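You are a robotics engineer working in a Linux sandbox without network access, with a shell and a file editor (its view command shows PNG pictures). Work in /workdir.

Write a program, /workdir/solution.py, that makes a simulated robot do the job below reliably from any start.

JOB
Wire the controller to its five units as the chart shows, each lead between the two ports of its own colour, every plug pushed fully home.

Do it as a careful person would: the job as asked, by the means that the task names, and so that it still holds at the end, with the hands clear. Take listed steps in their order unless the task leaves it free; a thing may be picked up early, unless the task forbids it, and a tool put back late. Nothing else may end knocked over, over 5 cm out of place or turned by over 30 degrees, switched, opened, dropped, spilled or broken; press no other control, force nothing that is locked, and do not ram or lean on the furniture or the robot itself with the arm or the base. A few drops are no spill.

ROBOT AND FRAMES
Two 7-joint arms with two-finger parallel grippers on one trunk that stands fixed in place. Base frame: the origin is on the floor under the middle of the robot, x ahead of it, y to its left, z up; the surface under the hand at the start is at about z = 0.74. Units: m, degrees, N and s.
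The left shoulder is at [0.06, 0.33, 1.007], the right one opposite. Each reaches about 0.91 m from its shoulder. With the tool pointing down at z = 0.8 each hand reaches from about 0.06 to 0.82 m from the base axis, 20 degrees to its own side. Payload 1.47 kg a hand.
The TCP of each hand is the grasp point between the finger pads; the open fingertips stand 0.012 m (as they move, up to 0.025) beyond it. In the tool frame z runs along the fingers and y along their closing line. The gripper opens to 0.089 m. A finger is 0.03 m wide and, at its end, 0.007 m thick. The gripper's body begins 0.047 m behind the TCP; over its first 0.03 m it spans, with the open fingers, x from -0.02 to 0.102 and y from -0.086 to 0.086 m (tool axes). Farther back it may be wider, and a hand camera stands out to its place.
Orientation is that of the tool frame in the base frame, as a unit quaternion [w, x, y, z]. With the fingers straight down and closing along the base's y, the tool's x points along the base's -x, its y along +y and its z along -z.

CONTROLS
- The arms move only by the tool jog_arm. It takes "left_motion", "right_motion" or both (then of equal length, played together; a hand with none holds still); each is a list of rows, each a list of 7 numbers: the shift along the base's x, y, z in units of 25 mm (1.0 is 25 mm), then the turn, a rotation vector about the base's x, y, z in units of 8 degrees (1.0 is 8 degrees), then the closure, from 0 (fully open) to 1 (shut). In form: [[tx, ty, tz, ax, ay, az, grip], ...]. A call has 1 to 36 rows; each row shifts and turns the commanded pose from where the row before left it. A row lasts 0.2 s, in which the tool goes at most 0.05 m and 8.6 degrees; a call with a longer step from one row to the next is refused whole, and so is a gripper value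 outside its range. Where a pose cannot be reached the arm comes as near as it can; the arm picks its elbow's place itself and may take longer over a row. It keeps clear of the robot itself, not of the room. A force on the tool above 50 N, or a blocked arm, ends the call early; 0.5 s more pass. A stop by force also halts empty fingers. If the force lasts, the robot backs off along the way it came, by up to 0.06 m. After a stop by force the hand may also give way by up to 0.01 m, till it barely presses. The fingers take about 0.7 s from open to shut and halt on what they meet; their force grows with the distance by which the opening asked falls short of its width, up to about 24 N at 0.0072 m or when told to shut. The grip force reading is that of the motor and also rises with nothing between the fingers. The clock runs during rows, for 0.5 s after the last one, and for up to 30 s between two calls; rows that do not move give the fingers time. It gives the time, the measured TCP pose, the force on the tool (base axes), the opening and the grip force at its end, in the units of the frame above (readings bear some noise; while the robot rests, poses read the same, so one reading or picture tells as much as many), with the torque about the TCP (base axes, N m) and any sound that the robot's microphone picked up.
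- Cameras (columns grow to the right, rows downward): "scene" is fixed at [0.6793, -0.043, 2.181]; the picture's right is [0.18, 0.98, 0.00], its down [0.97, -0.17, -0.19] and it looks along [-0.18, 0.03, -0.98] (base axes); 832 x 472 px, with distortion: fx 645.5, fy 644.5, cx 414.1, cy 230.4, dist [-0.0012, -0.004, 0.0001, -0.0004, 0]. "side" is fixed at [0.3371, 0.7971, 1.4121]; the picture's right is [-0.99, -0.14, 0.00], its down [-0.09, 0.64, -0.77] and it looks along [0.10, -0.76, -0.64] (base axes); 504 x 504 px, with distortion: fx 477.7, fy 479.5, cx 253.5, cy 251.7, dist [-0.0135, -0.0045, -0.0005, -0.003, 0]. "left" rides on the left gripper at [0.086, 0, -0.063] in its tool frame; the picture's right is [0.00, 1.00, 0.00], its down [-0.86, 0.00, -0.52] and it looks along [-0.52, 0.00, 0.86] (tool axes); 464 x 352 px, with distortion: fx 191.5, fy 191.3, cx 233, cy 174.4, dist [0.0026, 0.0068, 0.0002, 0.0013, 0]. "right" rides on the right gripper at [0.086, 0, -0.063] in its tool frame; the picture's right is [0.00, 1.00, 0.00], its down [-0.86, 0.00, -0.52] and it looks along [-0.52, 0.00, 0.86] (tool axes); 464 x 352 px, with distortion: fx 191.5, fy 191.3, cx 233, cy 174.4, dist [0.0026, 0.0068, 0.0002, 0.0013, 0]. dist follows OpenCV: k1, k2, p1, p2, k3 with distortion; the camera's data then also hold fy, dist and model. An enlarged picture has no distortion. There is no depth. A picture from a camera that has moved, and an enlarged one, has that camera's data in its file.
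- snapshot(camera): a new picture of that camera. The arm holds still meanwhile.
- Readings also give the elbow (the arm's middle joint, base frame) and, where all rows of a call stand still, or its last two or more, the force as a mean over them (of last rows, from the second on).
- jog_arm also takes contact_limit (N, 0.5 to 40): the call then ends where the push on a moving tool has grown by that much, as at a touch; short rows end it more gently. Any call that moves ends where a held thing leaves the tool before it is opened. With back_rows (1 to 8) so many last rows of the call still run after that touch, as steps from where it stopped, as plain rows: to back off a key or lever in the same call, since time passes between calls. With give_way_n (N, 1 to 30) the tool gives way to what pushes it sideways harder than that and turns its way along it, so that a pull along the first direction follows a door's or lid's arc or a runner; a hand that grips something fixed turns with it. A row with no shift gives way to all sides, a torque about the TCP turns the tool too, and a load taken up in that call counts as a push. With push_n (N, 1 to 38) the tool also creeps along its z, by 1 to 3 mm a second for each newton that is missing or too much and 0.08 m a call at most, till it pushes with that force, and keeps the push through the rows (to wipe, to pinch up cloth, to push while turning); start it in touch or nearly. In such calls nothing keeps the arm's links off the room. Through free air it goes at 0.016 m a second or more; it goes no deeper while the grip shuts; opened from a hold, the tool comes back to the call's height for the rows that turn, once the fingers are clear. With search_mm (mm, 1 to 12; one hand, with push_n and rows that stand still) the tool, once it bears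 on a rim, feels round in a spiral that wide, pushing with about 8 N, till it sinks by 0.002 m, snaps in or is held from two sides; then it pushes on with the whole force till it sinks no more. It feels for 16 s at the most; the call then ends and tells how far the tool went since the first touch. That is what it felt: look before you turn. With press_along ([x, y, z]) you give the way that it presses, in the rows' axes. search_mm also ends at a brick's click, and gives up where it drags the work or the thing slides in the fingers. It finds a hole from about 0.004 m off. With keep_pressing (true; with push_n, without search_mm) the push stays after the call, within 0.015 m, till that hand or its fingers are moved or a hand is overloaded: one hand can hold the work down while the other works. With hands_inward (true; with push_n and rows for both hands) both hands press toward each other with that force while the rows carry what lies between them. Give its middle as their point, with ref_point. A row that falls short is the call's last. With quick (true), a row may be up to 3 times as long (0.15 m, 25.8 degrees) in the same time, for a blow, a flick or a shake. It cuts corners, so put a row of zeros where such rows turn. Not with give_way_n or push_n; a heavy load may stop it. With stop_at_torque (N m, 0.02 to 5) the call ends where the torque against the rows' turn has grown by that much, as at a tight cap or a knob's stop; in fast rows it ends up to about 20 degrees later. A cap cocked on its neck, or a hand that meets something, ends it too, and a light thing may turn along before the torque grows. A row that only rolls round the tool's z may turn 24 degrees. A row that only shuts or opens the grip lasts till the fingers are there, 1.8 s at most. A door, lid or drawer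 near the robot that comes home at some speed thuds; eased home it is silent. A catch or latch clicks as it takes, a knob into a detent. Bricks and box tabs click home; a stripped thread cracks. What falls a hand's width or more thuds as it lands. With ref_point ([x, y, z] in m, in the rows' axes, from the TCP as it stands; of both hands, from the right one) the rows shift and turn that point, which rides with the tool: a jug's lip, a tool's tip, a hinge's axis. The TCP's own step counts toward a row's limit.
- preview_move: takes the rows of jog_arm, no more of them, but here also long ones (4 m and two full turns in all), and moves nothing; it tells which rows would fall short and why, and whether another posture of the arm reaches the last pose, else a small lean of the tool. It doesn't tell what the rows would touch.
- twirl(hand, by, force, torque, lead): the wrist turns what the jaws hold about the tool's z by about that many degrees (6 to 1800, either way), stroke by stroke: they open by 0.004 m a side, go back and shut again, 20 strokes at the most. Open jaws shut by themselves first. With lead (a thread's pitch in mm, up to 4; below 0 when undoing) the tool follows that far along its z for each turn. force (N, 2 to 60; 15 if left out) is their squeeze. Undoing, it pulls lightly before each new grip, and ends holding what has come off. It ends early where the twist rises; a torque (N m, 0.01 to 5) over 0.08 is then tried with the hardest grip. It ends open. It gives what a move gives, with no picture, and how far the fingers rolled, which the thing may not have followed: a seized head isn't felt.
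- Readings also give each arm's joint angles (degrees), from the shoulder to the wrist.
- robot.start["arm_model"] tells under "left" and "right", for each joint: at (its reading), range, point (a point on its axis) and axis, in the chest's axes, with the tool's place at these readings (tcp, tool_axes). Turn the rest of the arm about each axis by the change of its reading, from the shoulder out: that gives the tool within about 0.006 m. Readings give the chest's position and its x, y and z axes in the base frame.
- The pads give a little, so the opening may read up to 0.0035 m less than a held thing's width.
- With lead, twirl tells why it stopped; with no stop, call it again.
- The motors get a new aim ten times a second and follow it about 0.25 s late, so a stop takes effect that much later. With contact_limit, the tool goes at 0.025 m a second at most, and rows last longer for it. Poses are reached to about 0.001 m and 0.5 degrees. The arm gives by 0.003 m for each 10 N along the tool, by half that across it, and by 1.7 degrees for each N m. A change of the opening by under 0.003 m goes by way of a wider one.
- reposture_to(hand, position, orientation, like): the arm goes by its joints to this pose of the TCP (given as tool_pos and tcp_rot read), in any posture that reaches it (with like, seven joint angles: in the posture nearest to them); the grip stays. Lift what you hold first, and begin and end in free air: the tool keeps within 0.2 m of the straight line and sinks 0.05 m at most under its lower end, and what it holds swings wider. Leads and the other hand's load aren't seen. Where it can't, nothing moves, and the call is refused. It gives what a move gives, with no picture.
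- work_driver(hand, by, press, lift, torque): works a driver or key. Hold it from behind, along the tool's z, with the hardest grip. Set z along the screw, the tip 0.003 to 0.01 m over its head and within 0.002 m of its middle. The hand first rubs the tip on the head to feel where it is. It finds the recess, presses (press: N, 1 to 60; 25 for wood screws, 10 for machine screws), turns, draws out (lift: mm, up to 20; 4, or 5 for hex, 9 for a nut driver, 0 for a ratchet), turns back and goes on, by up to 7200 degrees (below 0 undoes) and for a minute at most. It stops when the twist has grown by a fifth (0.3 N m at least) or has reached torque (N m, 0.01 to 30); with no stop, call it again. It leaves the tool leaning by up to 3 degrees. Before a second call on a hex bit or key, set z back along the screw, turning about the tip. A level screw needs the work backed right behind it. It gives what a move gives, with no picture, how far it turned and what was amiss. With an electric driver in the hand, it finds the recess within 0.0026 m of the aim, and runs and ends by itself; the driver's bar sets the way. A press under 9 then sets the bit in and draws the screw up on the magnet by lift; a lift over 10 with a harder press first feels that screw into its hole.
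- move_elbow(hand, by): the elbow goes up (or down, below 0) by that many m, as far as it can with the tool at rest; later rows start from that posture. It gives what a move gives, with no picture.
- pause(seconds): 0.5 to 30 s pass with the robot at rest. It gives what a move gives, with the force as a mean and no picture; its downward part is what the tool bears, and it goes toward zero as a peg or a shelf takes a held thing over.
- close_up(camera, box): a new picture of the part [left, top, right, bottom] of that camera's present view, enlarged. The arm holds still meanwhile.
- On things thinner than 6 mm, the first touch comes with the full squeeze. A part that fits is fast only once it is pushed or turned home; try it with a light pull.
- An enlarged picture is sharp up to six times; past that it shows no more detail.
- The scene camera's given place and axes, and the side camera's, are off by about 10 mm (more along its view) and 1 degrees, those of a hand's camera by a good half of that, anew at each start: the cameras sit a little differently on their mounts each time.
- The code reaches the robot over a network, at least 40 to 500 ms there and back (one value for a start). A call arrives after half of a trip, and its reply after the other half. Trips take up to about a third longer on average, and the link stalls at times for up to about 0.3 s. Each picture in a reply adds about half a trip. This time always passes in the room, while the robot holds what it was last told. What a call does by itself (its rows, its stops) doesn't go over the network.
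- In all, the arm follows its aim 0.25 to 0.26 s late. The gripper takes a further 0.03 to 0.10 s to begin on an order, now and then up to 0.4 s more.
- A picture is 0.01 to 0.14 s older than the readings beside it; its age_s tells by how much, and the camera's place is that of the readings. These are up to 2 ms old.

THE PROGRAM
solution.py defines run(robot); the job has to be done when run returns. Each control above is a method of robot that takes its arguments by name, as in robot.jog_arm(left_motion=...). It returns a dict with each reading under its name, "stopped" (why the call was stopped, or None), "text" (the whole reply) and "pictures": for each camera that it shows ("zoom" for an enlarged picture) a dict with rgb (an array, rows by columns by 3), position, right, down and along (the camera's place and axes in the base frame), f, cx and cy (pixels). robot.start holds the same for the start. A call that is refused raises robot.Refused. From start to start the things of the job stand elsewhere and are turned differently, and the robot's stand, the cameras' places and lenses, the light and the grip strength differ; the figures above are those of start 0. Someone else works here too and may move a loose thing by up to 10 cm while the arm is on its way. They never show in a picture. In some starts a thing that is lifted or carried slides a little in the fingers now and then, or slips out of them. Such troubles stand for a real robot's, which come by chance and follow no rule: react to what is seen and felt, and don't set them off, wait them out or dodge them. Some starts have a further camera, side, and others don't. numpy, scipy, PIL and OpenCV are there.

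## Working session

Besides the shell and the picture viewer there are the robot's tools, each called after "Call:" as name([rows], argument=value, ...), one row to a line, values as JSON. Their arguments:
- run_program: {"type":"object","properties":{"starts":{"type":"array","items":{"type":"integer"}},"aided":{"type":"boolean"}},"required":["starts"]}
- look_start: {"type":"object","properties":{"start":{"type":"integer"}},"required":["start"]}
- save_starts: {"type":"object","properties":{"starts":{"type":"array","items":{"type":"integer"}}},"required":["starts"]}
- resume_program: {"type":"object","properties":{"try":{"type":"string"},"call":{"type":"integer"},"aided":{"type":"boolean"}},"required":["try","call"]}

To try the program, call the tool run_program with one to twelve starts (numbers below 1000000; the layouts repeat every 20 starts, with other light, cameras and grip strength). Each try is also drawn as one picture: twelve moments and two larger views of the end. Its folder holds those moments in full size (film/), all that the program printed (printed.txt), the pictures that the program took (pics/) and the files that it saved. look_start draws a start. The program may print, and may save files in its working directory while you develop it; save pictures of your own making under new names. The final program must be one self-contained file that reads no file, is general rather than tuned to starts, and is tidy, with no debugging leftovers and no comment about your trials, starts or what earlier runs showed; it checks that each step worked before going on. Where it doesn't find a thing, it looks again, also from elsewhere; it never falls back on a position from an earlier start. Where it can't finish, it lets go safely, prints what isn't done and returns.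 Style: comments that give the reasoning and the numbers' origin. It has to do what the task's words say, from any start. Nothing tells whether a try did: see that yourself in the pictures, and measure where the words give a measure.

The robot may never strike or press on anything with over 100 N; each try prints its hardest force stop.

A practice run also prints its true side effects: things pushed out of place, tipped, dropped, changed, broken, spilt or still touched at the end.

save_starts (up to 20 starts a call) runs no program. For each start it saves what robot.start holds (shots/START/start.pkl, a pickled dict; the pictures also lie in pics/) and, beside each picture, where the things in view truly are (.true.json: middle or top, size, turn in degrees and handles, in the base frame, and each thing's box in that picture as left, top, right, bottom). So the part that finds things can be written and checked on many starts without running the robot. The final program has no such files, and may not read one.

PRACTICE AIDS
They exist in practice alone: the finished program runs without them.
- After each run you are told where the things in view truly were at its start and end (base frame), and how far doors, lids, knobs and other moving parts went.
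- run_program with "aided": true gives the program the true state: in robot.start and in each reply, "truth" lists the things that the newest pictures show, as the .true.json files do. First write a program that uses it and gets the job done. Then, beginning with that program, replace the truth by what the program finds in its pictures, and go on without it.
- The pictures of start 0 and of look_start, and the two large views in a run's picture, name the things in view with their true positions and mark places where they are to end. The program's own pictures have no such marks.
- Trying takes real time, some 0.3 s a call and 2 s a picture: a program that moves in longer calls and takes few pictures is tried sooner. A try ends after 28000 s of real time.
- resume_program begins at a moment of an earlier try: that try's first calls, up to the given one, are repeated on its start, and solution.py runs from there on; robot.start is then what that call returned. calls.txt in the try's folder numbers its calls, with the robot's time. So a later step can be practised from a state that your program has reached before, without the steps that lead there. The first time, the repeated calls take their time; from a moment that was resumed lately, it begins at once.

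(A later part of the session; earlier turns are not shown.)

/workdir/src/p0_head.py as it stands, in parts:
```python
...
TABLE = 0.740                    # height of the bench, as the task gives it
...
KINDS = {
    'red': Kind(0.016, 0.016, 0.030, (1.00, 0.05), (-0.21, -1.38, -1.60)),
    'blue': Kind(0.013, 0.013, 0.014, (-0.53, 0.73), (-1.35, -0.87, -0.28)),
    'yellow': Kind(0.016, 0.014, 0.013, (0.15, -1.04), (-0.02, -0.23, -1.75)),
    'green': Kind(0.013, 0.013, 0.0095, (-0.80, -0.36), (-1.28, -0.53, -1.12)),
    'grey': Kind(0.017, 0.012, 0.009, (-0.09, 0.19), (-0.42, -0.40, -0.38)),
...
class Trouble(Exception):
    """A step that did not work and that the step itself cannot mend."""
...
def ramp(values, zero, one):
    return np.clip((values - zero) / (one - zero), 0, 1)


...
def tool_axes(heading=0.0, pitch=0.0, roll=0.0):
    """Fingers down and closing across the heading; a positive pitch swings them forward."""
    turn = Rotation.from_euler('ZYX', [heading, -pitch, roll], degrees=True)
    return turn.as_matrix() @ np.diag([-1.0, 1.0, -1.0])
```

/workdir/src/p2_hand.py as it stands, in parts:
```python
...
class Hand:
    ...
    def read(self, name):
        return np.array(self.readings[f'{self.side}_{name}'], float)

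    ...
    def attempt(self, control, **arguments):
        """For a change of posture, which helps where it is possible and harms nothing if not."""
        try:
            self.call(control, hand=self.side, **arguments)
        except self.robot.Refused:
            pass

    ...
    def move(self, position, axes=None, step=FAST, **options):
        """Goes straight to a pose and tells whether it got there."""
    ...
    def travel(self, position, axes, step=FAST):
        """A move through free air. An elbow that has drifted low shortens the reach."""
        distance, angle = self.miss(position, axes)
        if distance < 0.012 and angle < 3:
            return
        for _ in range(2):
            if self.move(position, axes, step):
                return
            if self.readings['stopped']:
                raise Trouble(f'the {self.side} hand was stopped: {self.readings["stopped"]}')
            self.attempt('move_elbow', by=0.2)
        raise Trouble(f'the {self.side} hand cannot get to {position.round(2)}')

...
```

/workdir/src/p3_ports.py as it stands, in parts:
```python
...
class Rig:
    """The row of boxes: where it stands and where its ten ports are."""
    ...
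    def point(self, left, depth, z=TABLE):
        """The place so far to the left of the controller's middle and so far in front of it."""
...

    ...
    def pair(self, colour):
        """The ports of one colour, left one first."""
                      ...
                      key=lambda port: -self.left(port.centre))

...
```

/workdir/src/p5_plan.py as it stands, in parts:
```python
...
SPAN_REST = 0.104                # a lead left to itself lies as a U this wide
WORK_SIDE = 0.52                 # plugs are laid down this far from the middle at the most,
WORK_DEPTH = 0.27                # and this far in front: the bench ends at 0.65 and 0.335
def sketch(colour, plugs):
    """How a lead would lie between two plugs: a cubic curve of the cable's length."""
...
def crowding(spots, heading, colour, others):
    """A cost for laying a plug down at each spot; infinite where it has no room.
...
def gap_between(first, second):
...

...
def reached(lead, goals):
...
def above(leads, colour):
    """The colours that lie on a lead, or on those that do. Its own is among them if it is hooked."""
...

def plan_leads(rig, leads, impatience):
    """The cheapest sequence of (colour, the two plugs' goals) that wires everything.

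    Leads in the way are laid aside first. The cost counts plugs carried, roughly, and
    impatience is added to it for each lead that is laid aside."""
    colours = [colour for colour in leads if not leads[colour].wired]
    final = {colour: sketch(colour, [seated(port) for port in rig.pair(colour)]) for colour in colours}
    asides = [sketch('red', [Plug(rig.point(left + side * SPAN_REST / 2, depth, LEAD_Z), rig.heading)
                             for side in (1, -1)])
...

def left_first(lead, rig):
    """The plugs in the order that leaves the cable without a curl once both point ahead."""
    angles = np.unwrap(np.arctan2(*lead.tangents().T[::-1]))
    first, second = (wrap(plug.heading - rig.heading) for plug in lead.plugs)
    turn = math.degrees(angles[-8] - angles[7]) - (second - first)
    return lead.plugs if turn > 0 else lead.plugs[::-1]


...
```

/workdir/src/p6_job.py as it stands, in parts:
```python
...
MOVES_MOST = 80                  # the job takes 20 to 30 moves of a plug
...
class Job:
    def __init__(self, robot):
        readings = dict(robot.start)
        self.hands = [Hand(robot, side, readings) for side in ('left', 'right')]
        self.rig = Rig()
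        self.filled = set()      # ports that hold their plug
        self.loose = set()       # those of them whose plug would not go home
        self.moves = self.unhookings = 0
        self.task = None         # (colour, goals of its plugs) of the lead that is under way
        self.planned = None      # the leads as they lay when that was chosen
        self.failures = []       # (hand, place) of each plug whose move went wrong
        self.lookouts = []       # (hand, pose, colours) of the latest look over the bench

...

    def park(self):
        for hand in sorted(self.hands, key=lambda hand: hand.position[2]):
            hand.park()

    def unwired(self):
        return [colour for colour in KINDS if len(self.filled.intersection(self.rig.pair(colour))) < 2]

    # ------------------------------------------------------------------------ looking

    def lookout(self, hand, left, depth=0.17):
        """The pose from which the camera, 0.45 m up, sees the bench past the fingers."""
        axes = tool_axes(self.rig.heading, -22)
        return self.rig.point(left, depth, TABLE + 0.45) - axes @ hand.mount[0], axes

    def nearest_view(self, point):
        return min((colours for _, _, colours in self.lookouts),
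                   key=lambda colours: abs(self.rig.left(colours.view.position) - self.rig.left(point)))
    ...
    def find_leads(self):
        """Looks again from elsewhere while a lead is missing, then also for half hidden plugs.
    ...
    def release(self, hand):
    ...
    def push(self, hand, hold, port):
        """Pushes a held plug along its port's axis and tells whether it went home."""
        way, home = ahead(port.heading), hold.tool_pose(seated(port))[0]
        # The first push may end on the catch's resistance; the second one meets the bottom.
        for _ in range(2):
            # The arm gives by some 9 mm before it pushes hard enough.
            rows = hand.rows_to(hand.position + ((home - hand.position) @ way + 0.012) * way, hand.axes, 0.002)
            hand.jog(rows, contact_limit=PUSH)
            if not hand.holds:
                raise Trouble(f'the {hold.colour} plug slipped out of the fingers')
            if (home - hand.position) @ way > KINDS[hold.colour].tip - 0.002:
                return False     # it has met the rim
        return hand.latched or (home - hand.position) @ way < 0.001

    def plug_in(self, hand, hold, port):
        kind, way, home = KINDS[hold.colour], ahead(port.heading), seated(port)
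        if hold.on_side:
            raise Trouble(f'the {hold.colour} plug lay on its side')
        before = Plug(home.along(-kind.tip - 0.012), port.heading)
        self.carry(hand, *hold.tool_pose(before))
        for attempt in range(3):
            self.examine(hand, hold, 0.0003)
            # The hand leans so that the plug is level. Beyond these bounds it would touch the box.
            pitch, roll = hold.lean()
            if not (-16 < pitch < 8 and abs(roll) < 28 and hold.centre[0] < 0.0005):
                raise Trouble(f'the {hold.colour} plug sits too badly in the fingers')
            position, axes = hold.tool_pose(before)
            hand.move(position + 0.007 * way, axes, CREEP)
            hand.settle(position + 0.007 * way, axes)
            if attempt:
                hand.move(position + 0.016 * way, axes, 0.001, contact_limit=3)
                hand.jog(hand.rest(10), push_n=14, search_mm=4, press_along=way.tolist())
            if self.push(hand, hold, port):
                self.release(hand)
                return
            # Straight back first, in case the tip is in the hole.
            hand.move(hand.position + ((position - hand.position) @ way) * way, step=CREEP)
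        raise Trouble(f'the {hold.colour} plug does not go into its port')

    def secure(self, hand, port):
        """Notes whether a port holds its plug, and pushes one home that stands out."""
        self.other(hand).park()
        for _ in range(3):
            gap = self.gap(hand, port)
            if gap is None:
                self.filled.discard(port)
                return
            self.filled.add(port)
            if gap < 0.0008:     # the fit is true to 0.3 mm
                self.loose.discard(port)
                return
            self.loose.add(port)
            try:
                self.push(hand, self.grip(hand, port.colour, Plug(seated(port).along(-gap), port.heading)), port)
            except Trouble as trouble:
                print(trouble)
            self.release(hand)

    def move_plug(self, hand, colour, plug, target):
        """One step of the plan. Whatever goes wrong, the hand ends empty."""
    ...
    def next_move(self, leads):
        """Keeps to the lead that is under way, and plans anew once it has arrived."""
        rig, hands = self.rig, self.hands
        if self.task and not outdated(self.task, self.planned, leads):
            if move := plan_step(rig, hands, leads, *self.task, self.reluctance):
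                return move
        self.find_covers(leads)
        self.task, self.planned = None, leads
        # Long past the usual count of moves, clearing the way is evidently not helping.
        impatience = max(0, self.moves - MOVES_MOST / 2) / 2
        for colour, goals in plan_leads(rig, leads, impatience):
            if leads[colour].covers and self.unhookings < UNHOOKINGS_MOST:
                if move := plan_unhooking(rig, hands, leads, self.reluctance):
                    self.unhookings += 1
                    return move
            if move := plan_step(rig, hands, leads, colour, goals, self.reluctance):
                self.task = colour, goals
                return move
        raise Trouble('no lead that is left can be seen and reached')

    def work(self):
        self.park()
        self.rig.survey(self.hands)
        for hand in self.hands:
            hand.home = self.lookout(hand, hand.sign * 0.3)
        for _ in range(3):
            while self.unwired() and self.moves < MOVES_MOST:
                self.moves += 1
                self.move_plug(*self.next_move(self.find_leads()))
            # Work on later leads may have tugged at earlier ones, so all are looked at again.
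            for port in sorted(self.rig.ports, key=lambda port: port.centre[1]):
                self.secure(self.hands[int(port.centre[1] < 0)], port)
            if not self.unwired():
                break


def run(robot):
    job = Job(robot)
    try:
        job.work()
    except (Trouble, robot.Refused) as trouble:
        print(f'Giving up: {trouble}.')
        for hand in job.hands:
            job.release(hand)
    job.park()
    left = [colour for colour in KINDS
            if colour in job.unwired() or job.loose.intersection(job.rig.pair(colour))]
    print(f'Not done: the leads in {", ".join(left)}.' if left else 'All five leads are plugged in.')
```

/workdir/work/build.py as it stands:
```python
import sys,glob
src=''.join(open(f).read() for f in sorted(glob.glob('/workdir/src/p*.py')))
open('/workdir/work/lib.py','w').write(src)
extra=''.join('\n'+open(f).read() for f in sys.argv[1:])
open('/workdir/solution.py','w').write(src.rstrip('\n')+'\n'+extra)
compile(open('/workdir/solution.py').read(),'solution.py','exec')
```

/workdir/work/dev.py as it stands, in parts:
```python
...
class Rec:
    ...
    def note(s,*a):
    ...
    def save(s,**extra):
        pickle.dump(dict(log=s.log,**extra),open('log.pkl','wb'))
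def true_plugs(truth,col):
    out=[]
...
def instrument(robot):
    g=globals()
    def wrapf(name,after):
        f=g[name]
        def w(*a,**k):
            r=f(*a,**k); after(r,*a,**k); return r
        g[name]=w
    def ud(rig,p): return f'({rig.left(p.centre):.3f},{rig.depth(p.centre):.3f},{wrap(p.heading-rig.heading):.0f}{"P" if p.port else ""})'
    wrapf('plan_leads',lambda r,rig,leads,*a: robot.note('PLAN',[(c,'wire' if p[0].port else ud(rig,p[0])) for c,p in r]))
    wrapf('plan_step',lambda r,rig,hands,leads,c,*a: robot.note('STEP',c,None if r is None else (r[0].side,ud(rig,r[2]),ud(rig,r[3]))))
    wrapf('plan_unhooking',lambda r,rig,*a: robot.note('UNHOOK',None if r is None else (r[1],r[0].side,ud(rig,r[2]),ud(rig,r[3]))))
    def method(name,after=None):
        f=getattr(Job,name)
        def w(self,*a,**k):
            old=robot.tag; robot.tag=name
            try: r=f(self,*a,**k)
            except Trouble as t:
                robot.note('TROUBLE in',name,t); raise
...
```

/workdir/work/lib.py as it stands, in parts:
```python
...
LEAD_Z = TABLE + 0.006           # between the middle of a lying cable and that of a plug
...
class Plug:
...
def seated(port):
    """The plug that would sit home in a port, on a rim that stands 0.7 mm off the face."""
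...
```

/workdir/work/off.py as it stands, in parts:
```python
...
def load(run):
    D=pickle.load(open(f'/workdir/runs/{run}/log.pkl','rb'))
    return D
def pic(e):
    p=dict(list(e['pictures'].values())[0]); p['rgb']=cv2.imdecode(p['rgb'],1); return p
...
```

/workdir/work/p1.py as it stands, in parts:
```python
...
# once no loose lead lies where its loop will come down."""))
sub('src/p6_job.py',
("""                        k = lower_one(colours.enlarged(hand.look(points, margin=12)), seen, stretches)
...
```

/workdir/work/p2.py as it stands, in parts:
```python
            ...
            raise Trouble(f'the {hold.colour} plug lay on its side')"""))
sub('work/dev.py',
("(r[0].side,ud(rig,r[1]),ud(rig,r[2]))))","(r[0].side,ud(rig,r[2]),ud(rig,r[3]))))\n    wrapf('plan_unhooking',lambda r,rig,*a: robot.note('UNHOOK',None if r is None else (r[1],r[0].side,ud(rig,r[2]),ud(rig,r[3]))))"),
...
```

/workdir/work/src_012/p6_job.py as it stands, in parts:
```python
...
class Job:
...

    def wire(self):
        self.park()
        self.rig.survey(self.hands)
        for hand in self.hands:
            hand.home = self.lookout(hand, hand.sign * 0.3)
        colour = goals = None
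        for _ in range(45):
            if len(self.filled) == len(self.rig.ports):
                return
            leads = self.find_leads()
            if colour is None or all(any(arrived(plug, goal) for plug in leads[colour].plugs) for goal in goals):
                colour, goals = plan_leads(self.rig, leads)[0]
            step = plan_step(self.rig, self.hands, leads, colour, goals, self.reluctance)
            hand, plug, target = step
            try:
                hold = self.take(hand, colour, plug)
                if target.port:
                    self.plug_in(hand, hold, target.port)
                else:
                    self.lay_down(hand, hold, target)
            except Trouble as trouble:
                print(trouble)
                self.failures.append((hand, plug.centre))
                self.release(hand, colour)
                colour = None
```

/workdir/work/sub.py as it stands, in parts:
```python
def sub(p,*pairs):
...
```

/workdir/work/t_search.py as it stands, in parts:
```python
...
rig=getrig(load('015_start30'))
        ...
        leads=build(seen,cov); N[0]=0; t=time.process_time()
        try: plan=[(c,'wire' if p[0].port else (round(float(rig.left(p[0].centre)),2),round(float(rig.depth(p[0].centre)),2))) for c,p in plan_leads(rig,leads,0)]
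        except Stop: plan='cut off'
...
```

```bash
cd /workdir/work; cat > p3.py <<'E'
from sub import sub
s=open('/workdir/src/p5_plan.py').read()
a=s.index('def plan_leads('); b=s.index('def left_first(')
s=s[:a]+'''class Ordering:
    """Finds the order in which to wire the leads, and which to lay aside first, and where.

    Costs count plugs carried, roughly. A step is (colour, the goals of its two plugs)."""

    def __init__(self, rig, leads, impatience):
        """impatience is added to the cost of laying a lead aside."""
        self.rig, self.leads, self.impatience = rig, leads, impatience
        self.final = {colour: sketch(colour, [seated(port) for port in rig.pair(colour)])
                      for colour in leads}
        # Red has the largest plugs, so where it fits any lead does.
        half = SPAN_REST / 2
        self.asides = [sketch('red', [Plug(rig.point(left + side, depth, LEAD_Z), rig.heading)
                                      for side in (half, -half)])
                       for left in np.arange(half - WORK_SIDE, WORK_SIDE - half, 0.03)
                       for depth in (0.10, 0.19, WORK_DEPTH)]
        spots = np.array([plug.centre for lead in self.asides for plug in lead.plugs])
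        # Far in front a loop hangs over the bench's edge and tips its plugs.
        self.overhang = 2 * ramp(rig.depth(spots[::2]), 0.14, WORK_DEPTH)
        self.crowded = functools.cache(
            lambda lead: crowding(spots, rig.heading, 'red', [lead]).reshape(-1, 2).sum(1))
        self.overlap = functools.cache(lambda first, second: gap_between(first, second) < 0.012)
        self.middle = functools.cache(
            lambda lead: np.mean([rig.left(plug.centre) for plug in lead.plugs]))

    def walk(self, start, end):
        """Each plug is carried once, and more often if the way is longer than a stride."""
        return 1 + max(1, abs(self.middle(start) - self.middle(end)) / 0.1)

    def options(self, colour, lying):
        """Where a lead could go next, as (cost, how it would lie)."""
        lead, final = lying[colour], self.final[colour]
        others = [lying[other] for other in lying if other != colour]
        loose = [other for other in lying if other != colour and not lying[other].wired]

        def effort(target):
            low, high = sorted((self.middle(lead), self.middle(target)))
            passed = sum(low < self.middle(lying[other]) < high for other in loose)
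            return self.walk(lead, target) + passed

        # Rules are broken, at a high cost, only where nothing else helps.
        yield effort(final) + 12 * sum(self.overlap(final, lying[other]) for other in loose), final
        if any(plug.port for plug in lead.plugs):
            return
        costs = sum(map(self.crowded, others)) + self.overhang + self.impatience
        places = [(cost + effort(aside), aside) for cost, aside in zip(costs, self.asides)
                  if np.isfinite(cost)]
        # A dearer place is worth a thought only if it gets in the way of other things.
        tried = []
        for cost, aside in sorted(places, key=lambda place: place[0] + self.walk(place[1], final)):
            on = {lying[other] for other in loose if self.overlap(aside, lying[other])}
            hinders = on | {other for other in loose if self.overlap(aside, self.final[other])}
            if not any(known <= hinders for known in tried) and not reached(lead, aside.plugs):
                tried.append(hinders)
                yield cost + len(on), aside

    def search(self, haste):
        """A best-first search, which takes the sooner what looks good the greater the haste."""
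        # A hook is undone when its turn comes, so here it holds up neither of its leads.
        covered = frozenset((colour, upper) for colour, lead in self.leads.items()
                            for upper, _ in lead.covers if colour not in above(self.leads, upper))
        ticket, visited = itertools.count(), set()
        queue = [(0, next(ticket), 0, self.leads, covered, [])]
        while len(visited) < 1000:   # some seconds of thought
            _, _, spent, lying, covered, steps = heapq.heappop(queue)
            todo = [colour for colour in lying if not lying[colour].wired]
            if not todo:
                return steps
            if (*lying.values(), covered) in visited:
                continue
            visited.add((*lying.values(), covered))
            for colour in todo:
                pinned = 15 * sum(lower == colour for lower, _ in covered)
                for cost, target in self.options(colour, lying):
                    after, total = {**lying, colour: target}, spent + cost + pinned
                    pairs = {pair for pair in covered if colour not in pair}
                    if not target.wired:
                        pairs |= {(other, colour) for other in todo
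                                  if other != colour and self.overlap(target, lying[other])}
                    to_come = sum(self.walk(after[other], self.final[other])
                                  for other in todo if not after[other].wired)
                    heapq.heappush(queue, (total + haste * to_come, next(ticket), total, after,
                                           frozenset(pairs), steps + [(colour, target.plugs)]))
        return None

    def steps(self):
        haste = 1.2
        while (steps := self.search(haste)) is None:
            haste *= 1.6
        return steps


'''+s[b:]
open('/workdir/src/p5_plan.py','w').write(s)
sub('src/p6_job.py',
("in plan_leads(rig, leads, impatience):","in Ordering(rig, leads, impatience).steps():"),
("""        axes = tool_axes(self.rig.heading, -22)
        return self.rig.point(left, depth, TABLE + 0.45) - axes @ hand.mount[0], axes
""","""        axes, camera = tool_axes(self.rig.heading, -22), self.rig.point(left, depth, TABLE + 0.45)
        # The wrist is then 0.175 m ahead of the camera. More than 0.61 m out from the shoulder,
        # the elbow is nearly straight and may stay so.
        wrist = math.sqrt(0.61 ** 2 - (camera[1] - hand.shoulder[1]) ** 2)
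        camera[0] = min(camera[0], hand.shoulder[0] + wrist - 0.175)
        return camera - axes @ hand.mount[0], axes
"""),
("""        for _ in range(3):
            while self.unwired() and self.moves < MOVES_MOST:
                self.moves += 1
                self.move_plug(*self.next_move(self.find_leads()))
            # Work on later leads may have tugged at earlier ones, so all are looked at again.
            for port in sorted(self.rig.ports, key=lambda port: port.centre[1]):
                self.secure(self.hands[int(port.centre[1] < 0)], port)
            if not self.unwired():
                break
""","""        for _ in range(5):
            try:
                self.wire()
            except (Trouble, self.refusal) as trouble:
                print(trouble)
                self.let_go()
                continue
            if not self.unfinished():
                return
"""),
("""    def work(self):
""","""    def wire(self):
        \"\"\"Moves one plug after each look over the bench, till every port is filled.\"\"\"
        while self.unwired() and self.moves < MOVES_MOST:
            self.moves += 1
            self.move_plug(*self.next_move(self.find_leads()))
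        # Work on later leads may have tugged at earlier ones, so all are looked at again.
        self.doubtful = set(self.rig.ports)
        for port in sorted(self.rig.ports, key=lambda port: port.centre[1]):
            self.secure(self.hands[int(port.centre[1] < 0)], port)

    def work(self):
"""),
("""        self.loose = set()       # those of them whose plug would not go home
""","""        self.doubtful = set()    # those of them whose plug is not known to be fully home
"""),
("self.loose.discard(port)","self.doubtful.discard(port)"),
("self.loose.add(port)","self.doubtful.add(port)"),
("""        self.rig = Rig()
""","""        self.refusal = robot.Refused
        self.rig = Rig()
"""),
("""    # ------------------------------------------------------------------------ looking
""","""    def unfinished(self):
        return [colour for colour in KINDS
                if colour in self.unwired() or self.doubtful.intersection(self.rig.pair(colour))]

    def let_go(self):
        for hand in self.hands:
            self.release(hand)
        self.park()

    # ------------------------------------------------------------------------ looking
"""),
("""        for hand in job.hands:
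            job.release(hand)
    job.park()
    left = [colour for colour in KINDS
            if colour in job.unwired() or job.loose.intersection(job.rig.pair(colour))]
""","""    job.let_go()
    left = job.unfinished()
"""))
sub('src/p2_hand.py',
("""        for _ in range(2):
            if self.move(position, axes, step):
                return
            if self.readings['stopped']:
                raise Trouble(f'the {self.side} hand was stopped: {self.readings["stopped"]}')
            self.attempt('move_elbow', by=0.2)
""","""        for attempt in range(3):
            if attempt == 2 and not self.holds:
                self.park()
            elif attempt:
                self.attempt('move_elbow', by=0.2)
            if self.move(position, axes, step):
                return
            if self.readings['stopped']:
                raise Trouble(f'the {self.side} hand was stopped: {self.readings["stopped"]}')
"""),
('''"""A move through free air. An elbow that has drifted low shortens the reach."""''',
'''"""A move through free air. An elbow that has drifted shortens the reach, so where the
        hand falls short the elbow is raised, and then the whole arm takes its posture anew."""'''))
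sub('work/dev.py',
("    wrapf('plan_leads',lambda r,rig,leads,*a: robot.note('PLAN',[(c,'wire' if p[0].port else ud(rig,p[0])) for c,p in r]))\n",
"""    steps=Ordering.steps
    def st(self):
        t=time.process_time(); r=steps(self); robot.note('PLAN',[(c,'wire' if p[0].port else ud(self.rig,p[0])) for c,p in r],round(time.process_time()-t,1)); return r
    Ordering.steps=st
"""),
("""        pickle.dump(dict(log=s.log,**extra),open('log.pkl','wb'))
""","""        pickle.dump(dict(log=[],parts=math.ceil(len(s.log)/300),**extra),open('log.pkl','wb'))
        for k in range(0,len(s.log),300): pickle.dump(s.log[k:k+300],open(f'log{k//300}.pkl','wb'))
        import resource; s.note('MEM',resource.getrusage(0).ru_maxrss//1000,'CPU',round(time.process_time()))
"""))
sub('work/off.py',("    return D\n","    for k in range(D.get('parts',0)): D['log']+=pickle.load(open(f'/workdir/runs/{run}/log{k}.pkl','rb'))\n    return D\n"))
sub('work/t_search.py',("plan_leads(rig,leads,0)","Ordering(rig,leads,0).steps()"))
E
python3 p3.py && cd .. && python3 work/build.py work/dev.py work/e11.py && timeout 550 python3 work/t_search.py 015_start{30,34,35,36,37,38,40} 015_start{21,23,24,29,33} 014_start{25,26,27,28,31,32}
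```

```text
015_start30 447 1.7 139 MB [(green,wire),(grey,wire),(blue,(-0.03,0.27)),(red,(0.18,0.1)),(yellow,wire),(red,wire),(blue,wire)]
015_start34 1045 3.7 139 MB [(green,(-0.42,0.1)),(blue,(-0.09,0.27)),(grey,wire),(green,wire),(red,(0.12,0.1)),(yellow,wire),(red,wire),(blue,wire)]
015_start35 248 1.7 139 MB [(yellow,(0.45,0.1)),(red,wire),(grey,(0.06,0.27)),(blue,wire),(green,wire),(grey,wire),(yellow,wire)]
015_start36 222 2.0 139 MB [(yellow,(0.45,0.1)),(red,wire),(blue,wire),(grey,(-0.09,0.27)),(yellow,wire),(green,wire),(grey,wire)]
015_start37 969 3.5 139 MB [(grey,(-0.12,0.27)),(red,(0.42,0.1)),(blue,(0.12,0.1)),(green,wire),(grey,wire),(yellow,wire),(blue,wire),(red,wire)]
015_start38 114 1.2 139 MB [(yellow,(0.45,0.1)),(red,wire),(blue,wire),(green,(-0.24,0.27)),(grey,wire),(yellow,wire),(green,wire)]
015_start40 109 1.1 139 MB [(green,(-0.21,0.27)),(grey,wire),(yellow,(0.45,0.1)),(red,wire),(blue,wire),(yellow,wire),(green,wire)]
015_start21 169 1.2 139 MB [(yellow,(0.45,0.1)),(red,wire),(green,(-0.21,0.27)),(blue,wire),(grey,wire),(yellow,wire),(green,wire)]
015_start23 121 1.1 139 MB [(yellow,(0.45,0.1)),(red,wire),(blue,wire),(grey,(-0.06,0.27)),(green,wire),(yellow,wire),(grey,wire)]
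015_start24 168 1.3 139 MB [(yellow,(0.45,0.1)),(red,wire),(blue,wire),(grey,(-0.09,0.27)),(yellow,wire),(green,wire),(grey,wire)]
015_start29 185 1.6 139 MB [(yellow,(0.45,0.1)),(red,wire),(blue,wire),(grey,(-0.09,0.27)),(yellow,wire),(green,wire),(grey,wire)]
015_start33 296 1.9 139 MB [(grey,(0.09,0.1)),(blue,(-0.06,0.27)),(green,wire),(grey,wire),(yellow,wire),(red,wire),(blue,wire)]
014_start25 173 1.3 139 MB [(blue,(-0.06,0.27)),(green,wire),(yellow,wire),(red,(0.3,0.1)),(grey,wire),(red,wire),(blue,wire)]
014_start26 416 2.3 139 MB [(grey,(0.06,0.19)),(blue,(-0.09,0.27)),(green,wire),(grey,wire),(yellow,wire),(red,wire),(blue,wire)]
014_start27 889 2.8 139 MB [(green,(-0.3,0.27)),(blue,(-0.09,0.27)),(grey,wire),(green,wire),(yellow,wire),(red,wire),(blue,wire)]
014_start28 918 2.9 139 MB [(green,(-0.27,0.27)),(blue,(-0.09,0.27)),(grey,wire),(green,wire),(yellow,wire),(red,wire),(blue,wire)]
014_start31 196 1.2 139 MB [(yellow,(0.45,0.1)),(red,wire),(blue,wire),(green,(-0.21,0.27)),(grey,wire),(yellow,wire),(green,wire)]
014_start32 176 1.5 139 MB [(yellow,(0.45,0.1)),(red,wire),(blue,wire),(grey,(-0.09,0.27)),(yellow,wire),(green,wire),(grey,wire)]
```

```bash
cd /workdir; ls; ls src work; wc -l src/*.py solution.py; free -m; nproc
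```

```text
pics
runs
shots
solution.py
src
start0
work
src:
p0_head.py
p1_view.py
p2_hand.py
p3_ports.py
p4_leads.py
p5_plan.py
p6_job.py

work:
ba1.py
base.py
build.py
calls.py
col.py
dev.py
e1.py
e10.py
e11.py
e2.py
e3.py
e4.py
e5.py
e6.py
e7.py
e8.py
e9.py
fit.py
ik.py
lib.py
m.png
mkresume.py
mont.py
off.py
p1.py
p2.py
p3.py
pics.py
rect.py
replay.py
resume.py
scenes0.png
scenes1.png
scenes2.png
scenes3.png
scenes4.png
src_012
src_014
sub.py
summ.py
t_24.py
t_first.py
t_fit.py
t_fit2.py
t_fit3.py
t_fit4.py
t_fit5.py
t_geo.py
t_hook.py
t_ih.py
t_j4.py
t_leads.py
t_pick.py
t_plan.py
t_post.py
t_prof.py
t_search.py
t_slip.py
t_tip.py
    95 src/p0_head.py
    56 src/p1_view.py
   168 src/p2_hand.py
   240 src/p3_ports.py
   309 src/p4_leads.py
   285 src/p5_plan.py
   371 src/p6_job.py
  1625 solution.py
  3149 total
               total        used        free      shared  buff/cache   available
Mem:            3984         340        3561          13         301        3644
Swap:              0           0           0
2
```

```bash
cd /workdir; cat src/p0_head.py src/p1_view.py src/p2_hand.py
```

```text
import contextlib
import functools
import heapq
import itertools
import math
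from dataclasses import dataclass, field

import cv2
import numpy as np
from scipy import ndimage
from scipy.optimize import least_squares
from scipy.spatial import cKDTree
from scipy.spatial.transform import Rotation

# Lengths are in metres, angles in degrees, forces in newtons, all in the base frame.
# A heading is an angle about the vertical; 0 points away from the robot.

TABLE = 0.740                    # height of the bench, as the task gives it
UP = np.array([0.0, 0.0, 1.0])

# Every port is a hole in the middle of a coloured field on an upright face. These sizes
# were triangulated with the hand cameras.
PORT_Z = TABLE + 0.042
FIELD_W, FIELD_H = 0.034, 0.0256
PORT_PITCH = 0.048               # between neighbouring ports of the controller


@dataclass(frozen=True)
class Kind:
    """What tells the parts of one colour from the others."""
    width: float                 # of the plug's body
    height: float
    tip: float                   # length of the metal part that enters the port
    chroma: tuple                # (log R/G, log B/G) of plug and cable, less the bench's
    contrast: tuple              # log RGB of the port's field, less the white round it


KINDS = {
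    'red': Kind(0.016, 0.016, 0.030, (1.00, 0.05), (-0.21, -1.38, -1.60)),
    'blue': Kind(0.013, 0.013, 0.014, (-0.53, 0.73), (-1.35, -0.87, -0.28)),
    'yellow': Kind(0.016, 0.014, 0.013, (0.15, -1.04), (-0.02, -0.23, -1.75)),
    'green': Kind(0.013, 0.013, 0.0095, (-0.80, -0.36), (-1.28, -0.53, -1.12)),
    'grey': Kind(0.017, 0.012, 0.009, (-0.09, 0.19), (-0.42, -0.40, -0.38)),
}
BODY = 0.036                     # length of every plug's body
BOOT = 0.010                     # the black cone between body and cable


class Trouble(Exception):
    """A step that did not work and that the step itself cannot mend."""


def ahead(heading):
    """Level unit vector along a heading."""
    return np.array([math.cos(math.radians(heading)), math.sin(math.radians(heading)), 0.0])


def leftward(heading):
    return ahead(heading + 90)


def heading_of(vector):
    return math.degrees(math.atan2(vector[1], vector[0]))


def wrap(angle):
    return (angle + 180) % 360 - 180


def at_height(point, z):
    return np.array([point[0], point[1], z])


def ramp(values, zero, one):
    return np.clip((values - zero) / (one - zero), 0, 1)


def patches(mask):
    """The connected parts of a mask, each as a mask of its own."""
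    labels, count = ndimage.label(mask, np.ones((3,) * mask.ndim))
    return [labels == k + 1 for k in range(count)]


def resample(line, spacing=0.002):
    run = np.r_[0, np.cumsum(np.linalg.norm(np.diff(line, axis=0), axis=1))]
    stations = np.linspace(0, run[-1], round(run[-1] / spacing) + 2)
    return np.stack([np.interp(stations, run, column) for column in line.T], -1)


def tool_axes(heading=0.0, pitch=0.0, roll=0.0):
    """Fingers down and closing across the heading; a positive pitch swings them forward."""
    turn = Rotation.from_euler('ZYX', [heading, -pitch, roll], degrees=True)
    return turn.as_matrix() @ np.diag([-1.0, 1.0, -1.0])


# ---------------------------------------------------------------------------- pictures

def camera_pose(picture):
    axes = np.array([picture['right'], picture['down'], picture['along']], float).T
    return np.array(picture['position'], float), axes


class View:
    """A picture from a hand camera, with the true place of that camera."""

    def __init__(self, picture, side, mount_error):
        self.side = side
        self.f = picture['f']
        self.centre = np.array([picture['cx'], picture['cy']], float)
        # In logarithms the light's strength and tint become offsets that subtract out.
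        self.log = np.log(picture['rgb'].astype(np.float32) + 4)
        self.size = np.array(self.log.shape[1::-1])
        self.given = camera_pose(picture)
        self.correct(mount_error)

    def correct(self, mount_error):
        """Applies the shift and the turn (camera axes) by which the camera sits off its mount."""
        position, axes = self.given
        self.position = position + axes @ mount_error[:3]
        self.axes = axes @ Rotation.from_rotvec(mount_error[3:]).as_matrix()

    def project(self, points):
        local = (np.asarray(points) - self.position) @ self.axes
        return local[..., :2] / np.maximum(local[..., 2:], 1e-3) * self.f + self.centre

    def meet(self, pixels, z):
        """Where the rays through these pixels reach a height."""
        slope = (np.asarray(pixels, float) - self.centre) / self.f
        rays = np.concatenate([slope, np.ones_like(slope[..., :1])], -1) @ self.axes.T
        return self.position + rays * (z - self.position[2]) / np.minimum(rays[..., 2:], -1e-3)

    def shows(self, points, margin=2):
        pixels = self.project(points)
        return np.all((pixels >= margin) & (pixels <= self.size - 1 - margin), -1)

    def lattice(self):
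        """Pixels spread evenly over the picture."""
        return np.array(list(itertools.product(*[np.linspace(2, n - 3, 40) for n in self.size])))

    def sample(self, image, points):
        return sample(image, self.project(points))


def sample(image, pixels):
    """Values of an image at (column, row) pairs; nan outside it."""
    where = [pixels[..., 1], pixels[..., 0]]
    if image.ndim == 2:
        return ndimage.map_coordinates(image, where, order=1, cval=np.nan)
    return np.stack([sample(image[..., k], pixels) for k in range(image.shape[2])], -1)


# ---------------------------------------------------------------------------- the hands

OPENING = 0.089                  # of the gripper, at closure 0
ROW_SHIFT, ROW_TURN = 0.025, 8.0  # the units of a row
FAST, GENTLE, CREEP = 0.04, 0.018, 0.004   # metres per row of 0.2 s
# Joint angles with the elbow up and out. The arm model shows that from here the first joint
# can follow the hand across the middle, which it cannot with the second joint below zero.
POSTURE = [-70, 32, 90, 90, -22, 112, -155]


class Hand:
    """One arm with its gripper and its camera. Both hands share one dict of readings."""

    def __init__(self, robot, side, readings):
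        self.robot, self.side, self.readings = robot, side, readings
        self.sign = 1 if side == 'left' else -1
        self.closure = 0.0
        self.latched = False     # a plug snaps as it goes home and pops as it comes out
        self.mount_error = np.zeros(6)
        self.lens = robot.start['pictures'][side]
        position, axes = camera_pose(self.lens)
        self.mount = self.axes.T @ (position - self.position), self.axes.T @ axes
        self.shoulder = np.array([0.06, self.sign * 0.33, 1.007])
        self.home = np.array([0.38, self.sign * 0.48, 1.06]), tool_axes()

    def read(self, name):
        return np.array(self.readings[f'{self.side}_{name}'], float)

    @property
    def position(self):
        return self.read('tool_pos')

    @property
    def axes(self):
        return Rotation.from_quat(np.roll(self.read('tcp_rot'), -1)).as_matrix()

    @property
    def width(self):
        return float(self.read('width'))

    @property
    def holds(self):
        """Shut on a plug, of which the thinnest is 12 mm; a cable reads 1.5 mm."""
        return self.closure == 1 and self.width > 0.009

    def call(self, control, **arguments):
        reply = getattr(self.robot, control)(**arguments)
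        self.readings.update(reply)
        heard = str(reply.get('heard'))
        self.latched = 'snap' in heard or self.latched and 'pop' not in heard
        return reply

    def attempt(self, control, **arguments):
        """For a change of posture, which helps where it is possible and harms nothing if not."""
        try:
            self.call(control, hand=self.side, **arguments)
        except self.robot.Refused:
            pass

    def jog(self, rows, **options):
        return self.call('jog_arm', **{f'{self.side}_motion': rows}, **options)

    def rows_to(self, position, axes, step):
        """Equal rows from the measured pose to another one."""
        shift = position - self.position
        turn = Rotation.from_matrix(axes @ self.axes.T).as_rotvec(degrees=True)
        count = math.ceil(max(np.linalg.norm(shift) / step, np.linalg.norm(turn) / 7.5, 1))
        row = [*(shift / ROW_SHIFT / count), *(turn / ROW_TURN / count), self.closure]
        return [[float(value) for value in row]] * count

    def rest(self, count=1):
        return [[0.0] * 6 + [float(self.closure)]] * count

    def miss(self, position, axes):
        """Distance and angle between the measured pose and another one."""
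        turn = Rotation.from_matrix(axes @ self.axes.T).magnitude()
        return np.linalg.norm(position - self.position), math.degrees(turn)

    def move(self, position, axes=None, step=FAST, **options):
        """Goes straight to a pose and tells whether it got there."""
        axes = self.axes if axes is None else axes
        rows = self.rows_to(position, axes, step) + self.rest()
        while len(rows) > 36:    # the most that one call takes
            if self.jog(rows[:34], **options)['stopped']:
                return False
            left = self.rows_to(position, axes, step) + self.rest()
            if len(left) >= len(rows):
                return False
            rows = left
        stopped = self.jog(rows, **options)['stopped']
        distance, angle = self.miss(position, axes)
        # A fast move lands up to 8 mm off.
        return not stopped and distance < 0.012 and angle < 3

    def travel(self, position, axes, step=FAST):
        """A move through free air. An elbow that has drifted shortens the reach, so where the
        hand falls short the elbow is raised, and then the whole arm takes its posture anew."""
        distance, angle = self.miss(position, axes)
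        if distance < 0.012 and angle < 3:
            return
        for attempt in range(3):
            if attempt == 2 and not self.holds:
                self.park()
            elif attempt:
                self.attempt('move_elbow', by=0.2)
            if self.move(position, axes, step):
                return
            if self.readings['stopped']:
                raise Trouble(f'the {self.side} hand was stopped: {self.readings["stopped"]}')
        raise Trouble(f'the {self.side} hand cannot get to {position.round(2)}')

    def settle(self, position, axes):
        """Small moves land much closer than large ones, so a few take out what is left."""
        for _ in range(3):
            distance, angle = self.miss(position, axes)
            if distance < 0.0008 and angle < 0.6:
                break
            self.move(position, axes, CREEP)

    def park(self):
        """Up and out to its own side, clear of the work and of the other arm."""
        if self.position[2] < 0.84:
            self.move(at_height(self.position, 0.87))
        self.closure = 0.0       # open, the fingers hide least of the view
        if self.miss(*self.home)[0] > 0.012:
            self.move(*self.home)
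        if not 15 < self.read('joint angles')[1] < 60 or self.miss(*self.home)[0] > 0.012:
            orientation = np.roll(Rotation.from_matrix(self.home[1]).as_quat(), 1)
            self.attempt('reposture_to', position=self.home[0].tolist(),
                         orientation=orientation.tolist(), like=POSTURE)

    def reaches(self, point):
        """With the fingers down, the arm model gives 0.70 m from the shoulder at the most."""
        return np.linalg.norm((point - self.shoulder)[:2]) < 0.685 and self.sign * point[1] > -0.12

    def nearest_heading(self, point, heading):
        """The wrist's last joint ends 40 degrees inward of the line from the shoulder."""
        outward = heading_of(point - self.shoulder)
        turn = wrap(self.sign * (heading - outward) - 55) + 55
        return outward + self.sign * float(np.clip(turn, -33, 140))

    def open_to(self, width):
        self.closure = 1 - width / OPENING
        self.jog(self.rest(2))

    def face(self, target, distance, heading, elevation, pitch, roll=0.0):
        """Takes the camera to a given distance from a target, which it sees from above."""
        axes = tool_axes(heading, pitch, roll)
        rise = math.radians(elevation)
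        camera = target + distance * (UP * math.sin(rise) - ahead(heading) * math.cos(rise))
        return self.move(camera - axes @ self.mount[0], axes)

    def look(self, points, margin=6):
        """An enlarged picture of the part of the view that holds these points."""
        camera = self.position + self.axes @ self.mount[0]
        local = (np.reshape(points, (-1, 3)) - camera) @ (self.axes @ self.mount[1])
        pixels = local[:, :2] / np.maximum(local[:, 2:], 1e-3) * self.lens['f']
        pixels += [self.lens['cx'], self.lens['cy']]
        frame = np.array(self.lens['rgb'].shape[1::-1])
        low, high = pixels.min(0) - margin, pixels.max(0) + margin
        # The box keeps the picture's shape; beyond six times there is no more detail.
        size = frame * np.clip(((high - low) / frame).max(), 1 / 6, 1)
        corner = np.clip((low + high - size) / 2, 0, frame - size)
        box = [int(value) for value in (*corner, *(corner + size))]
        picture = self.robot.close_up(camera=self.side, box=box)['pictures']['zoom']
        return View(picture, self.side, self.mount_error)
```

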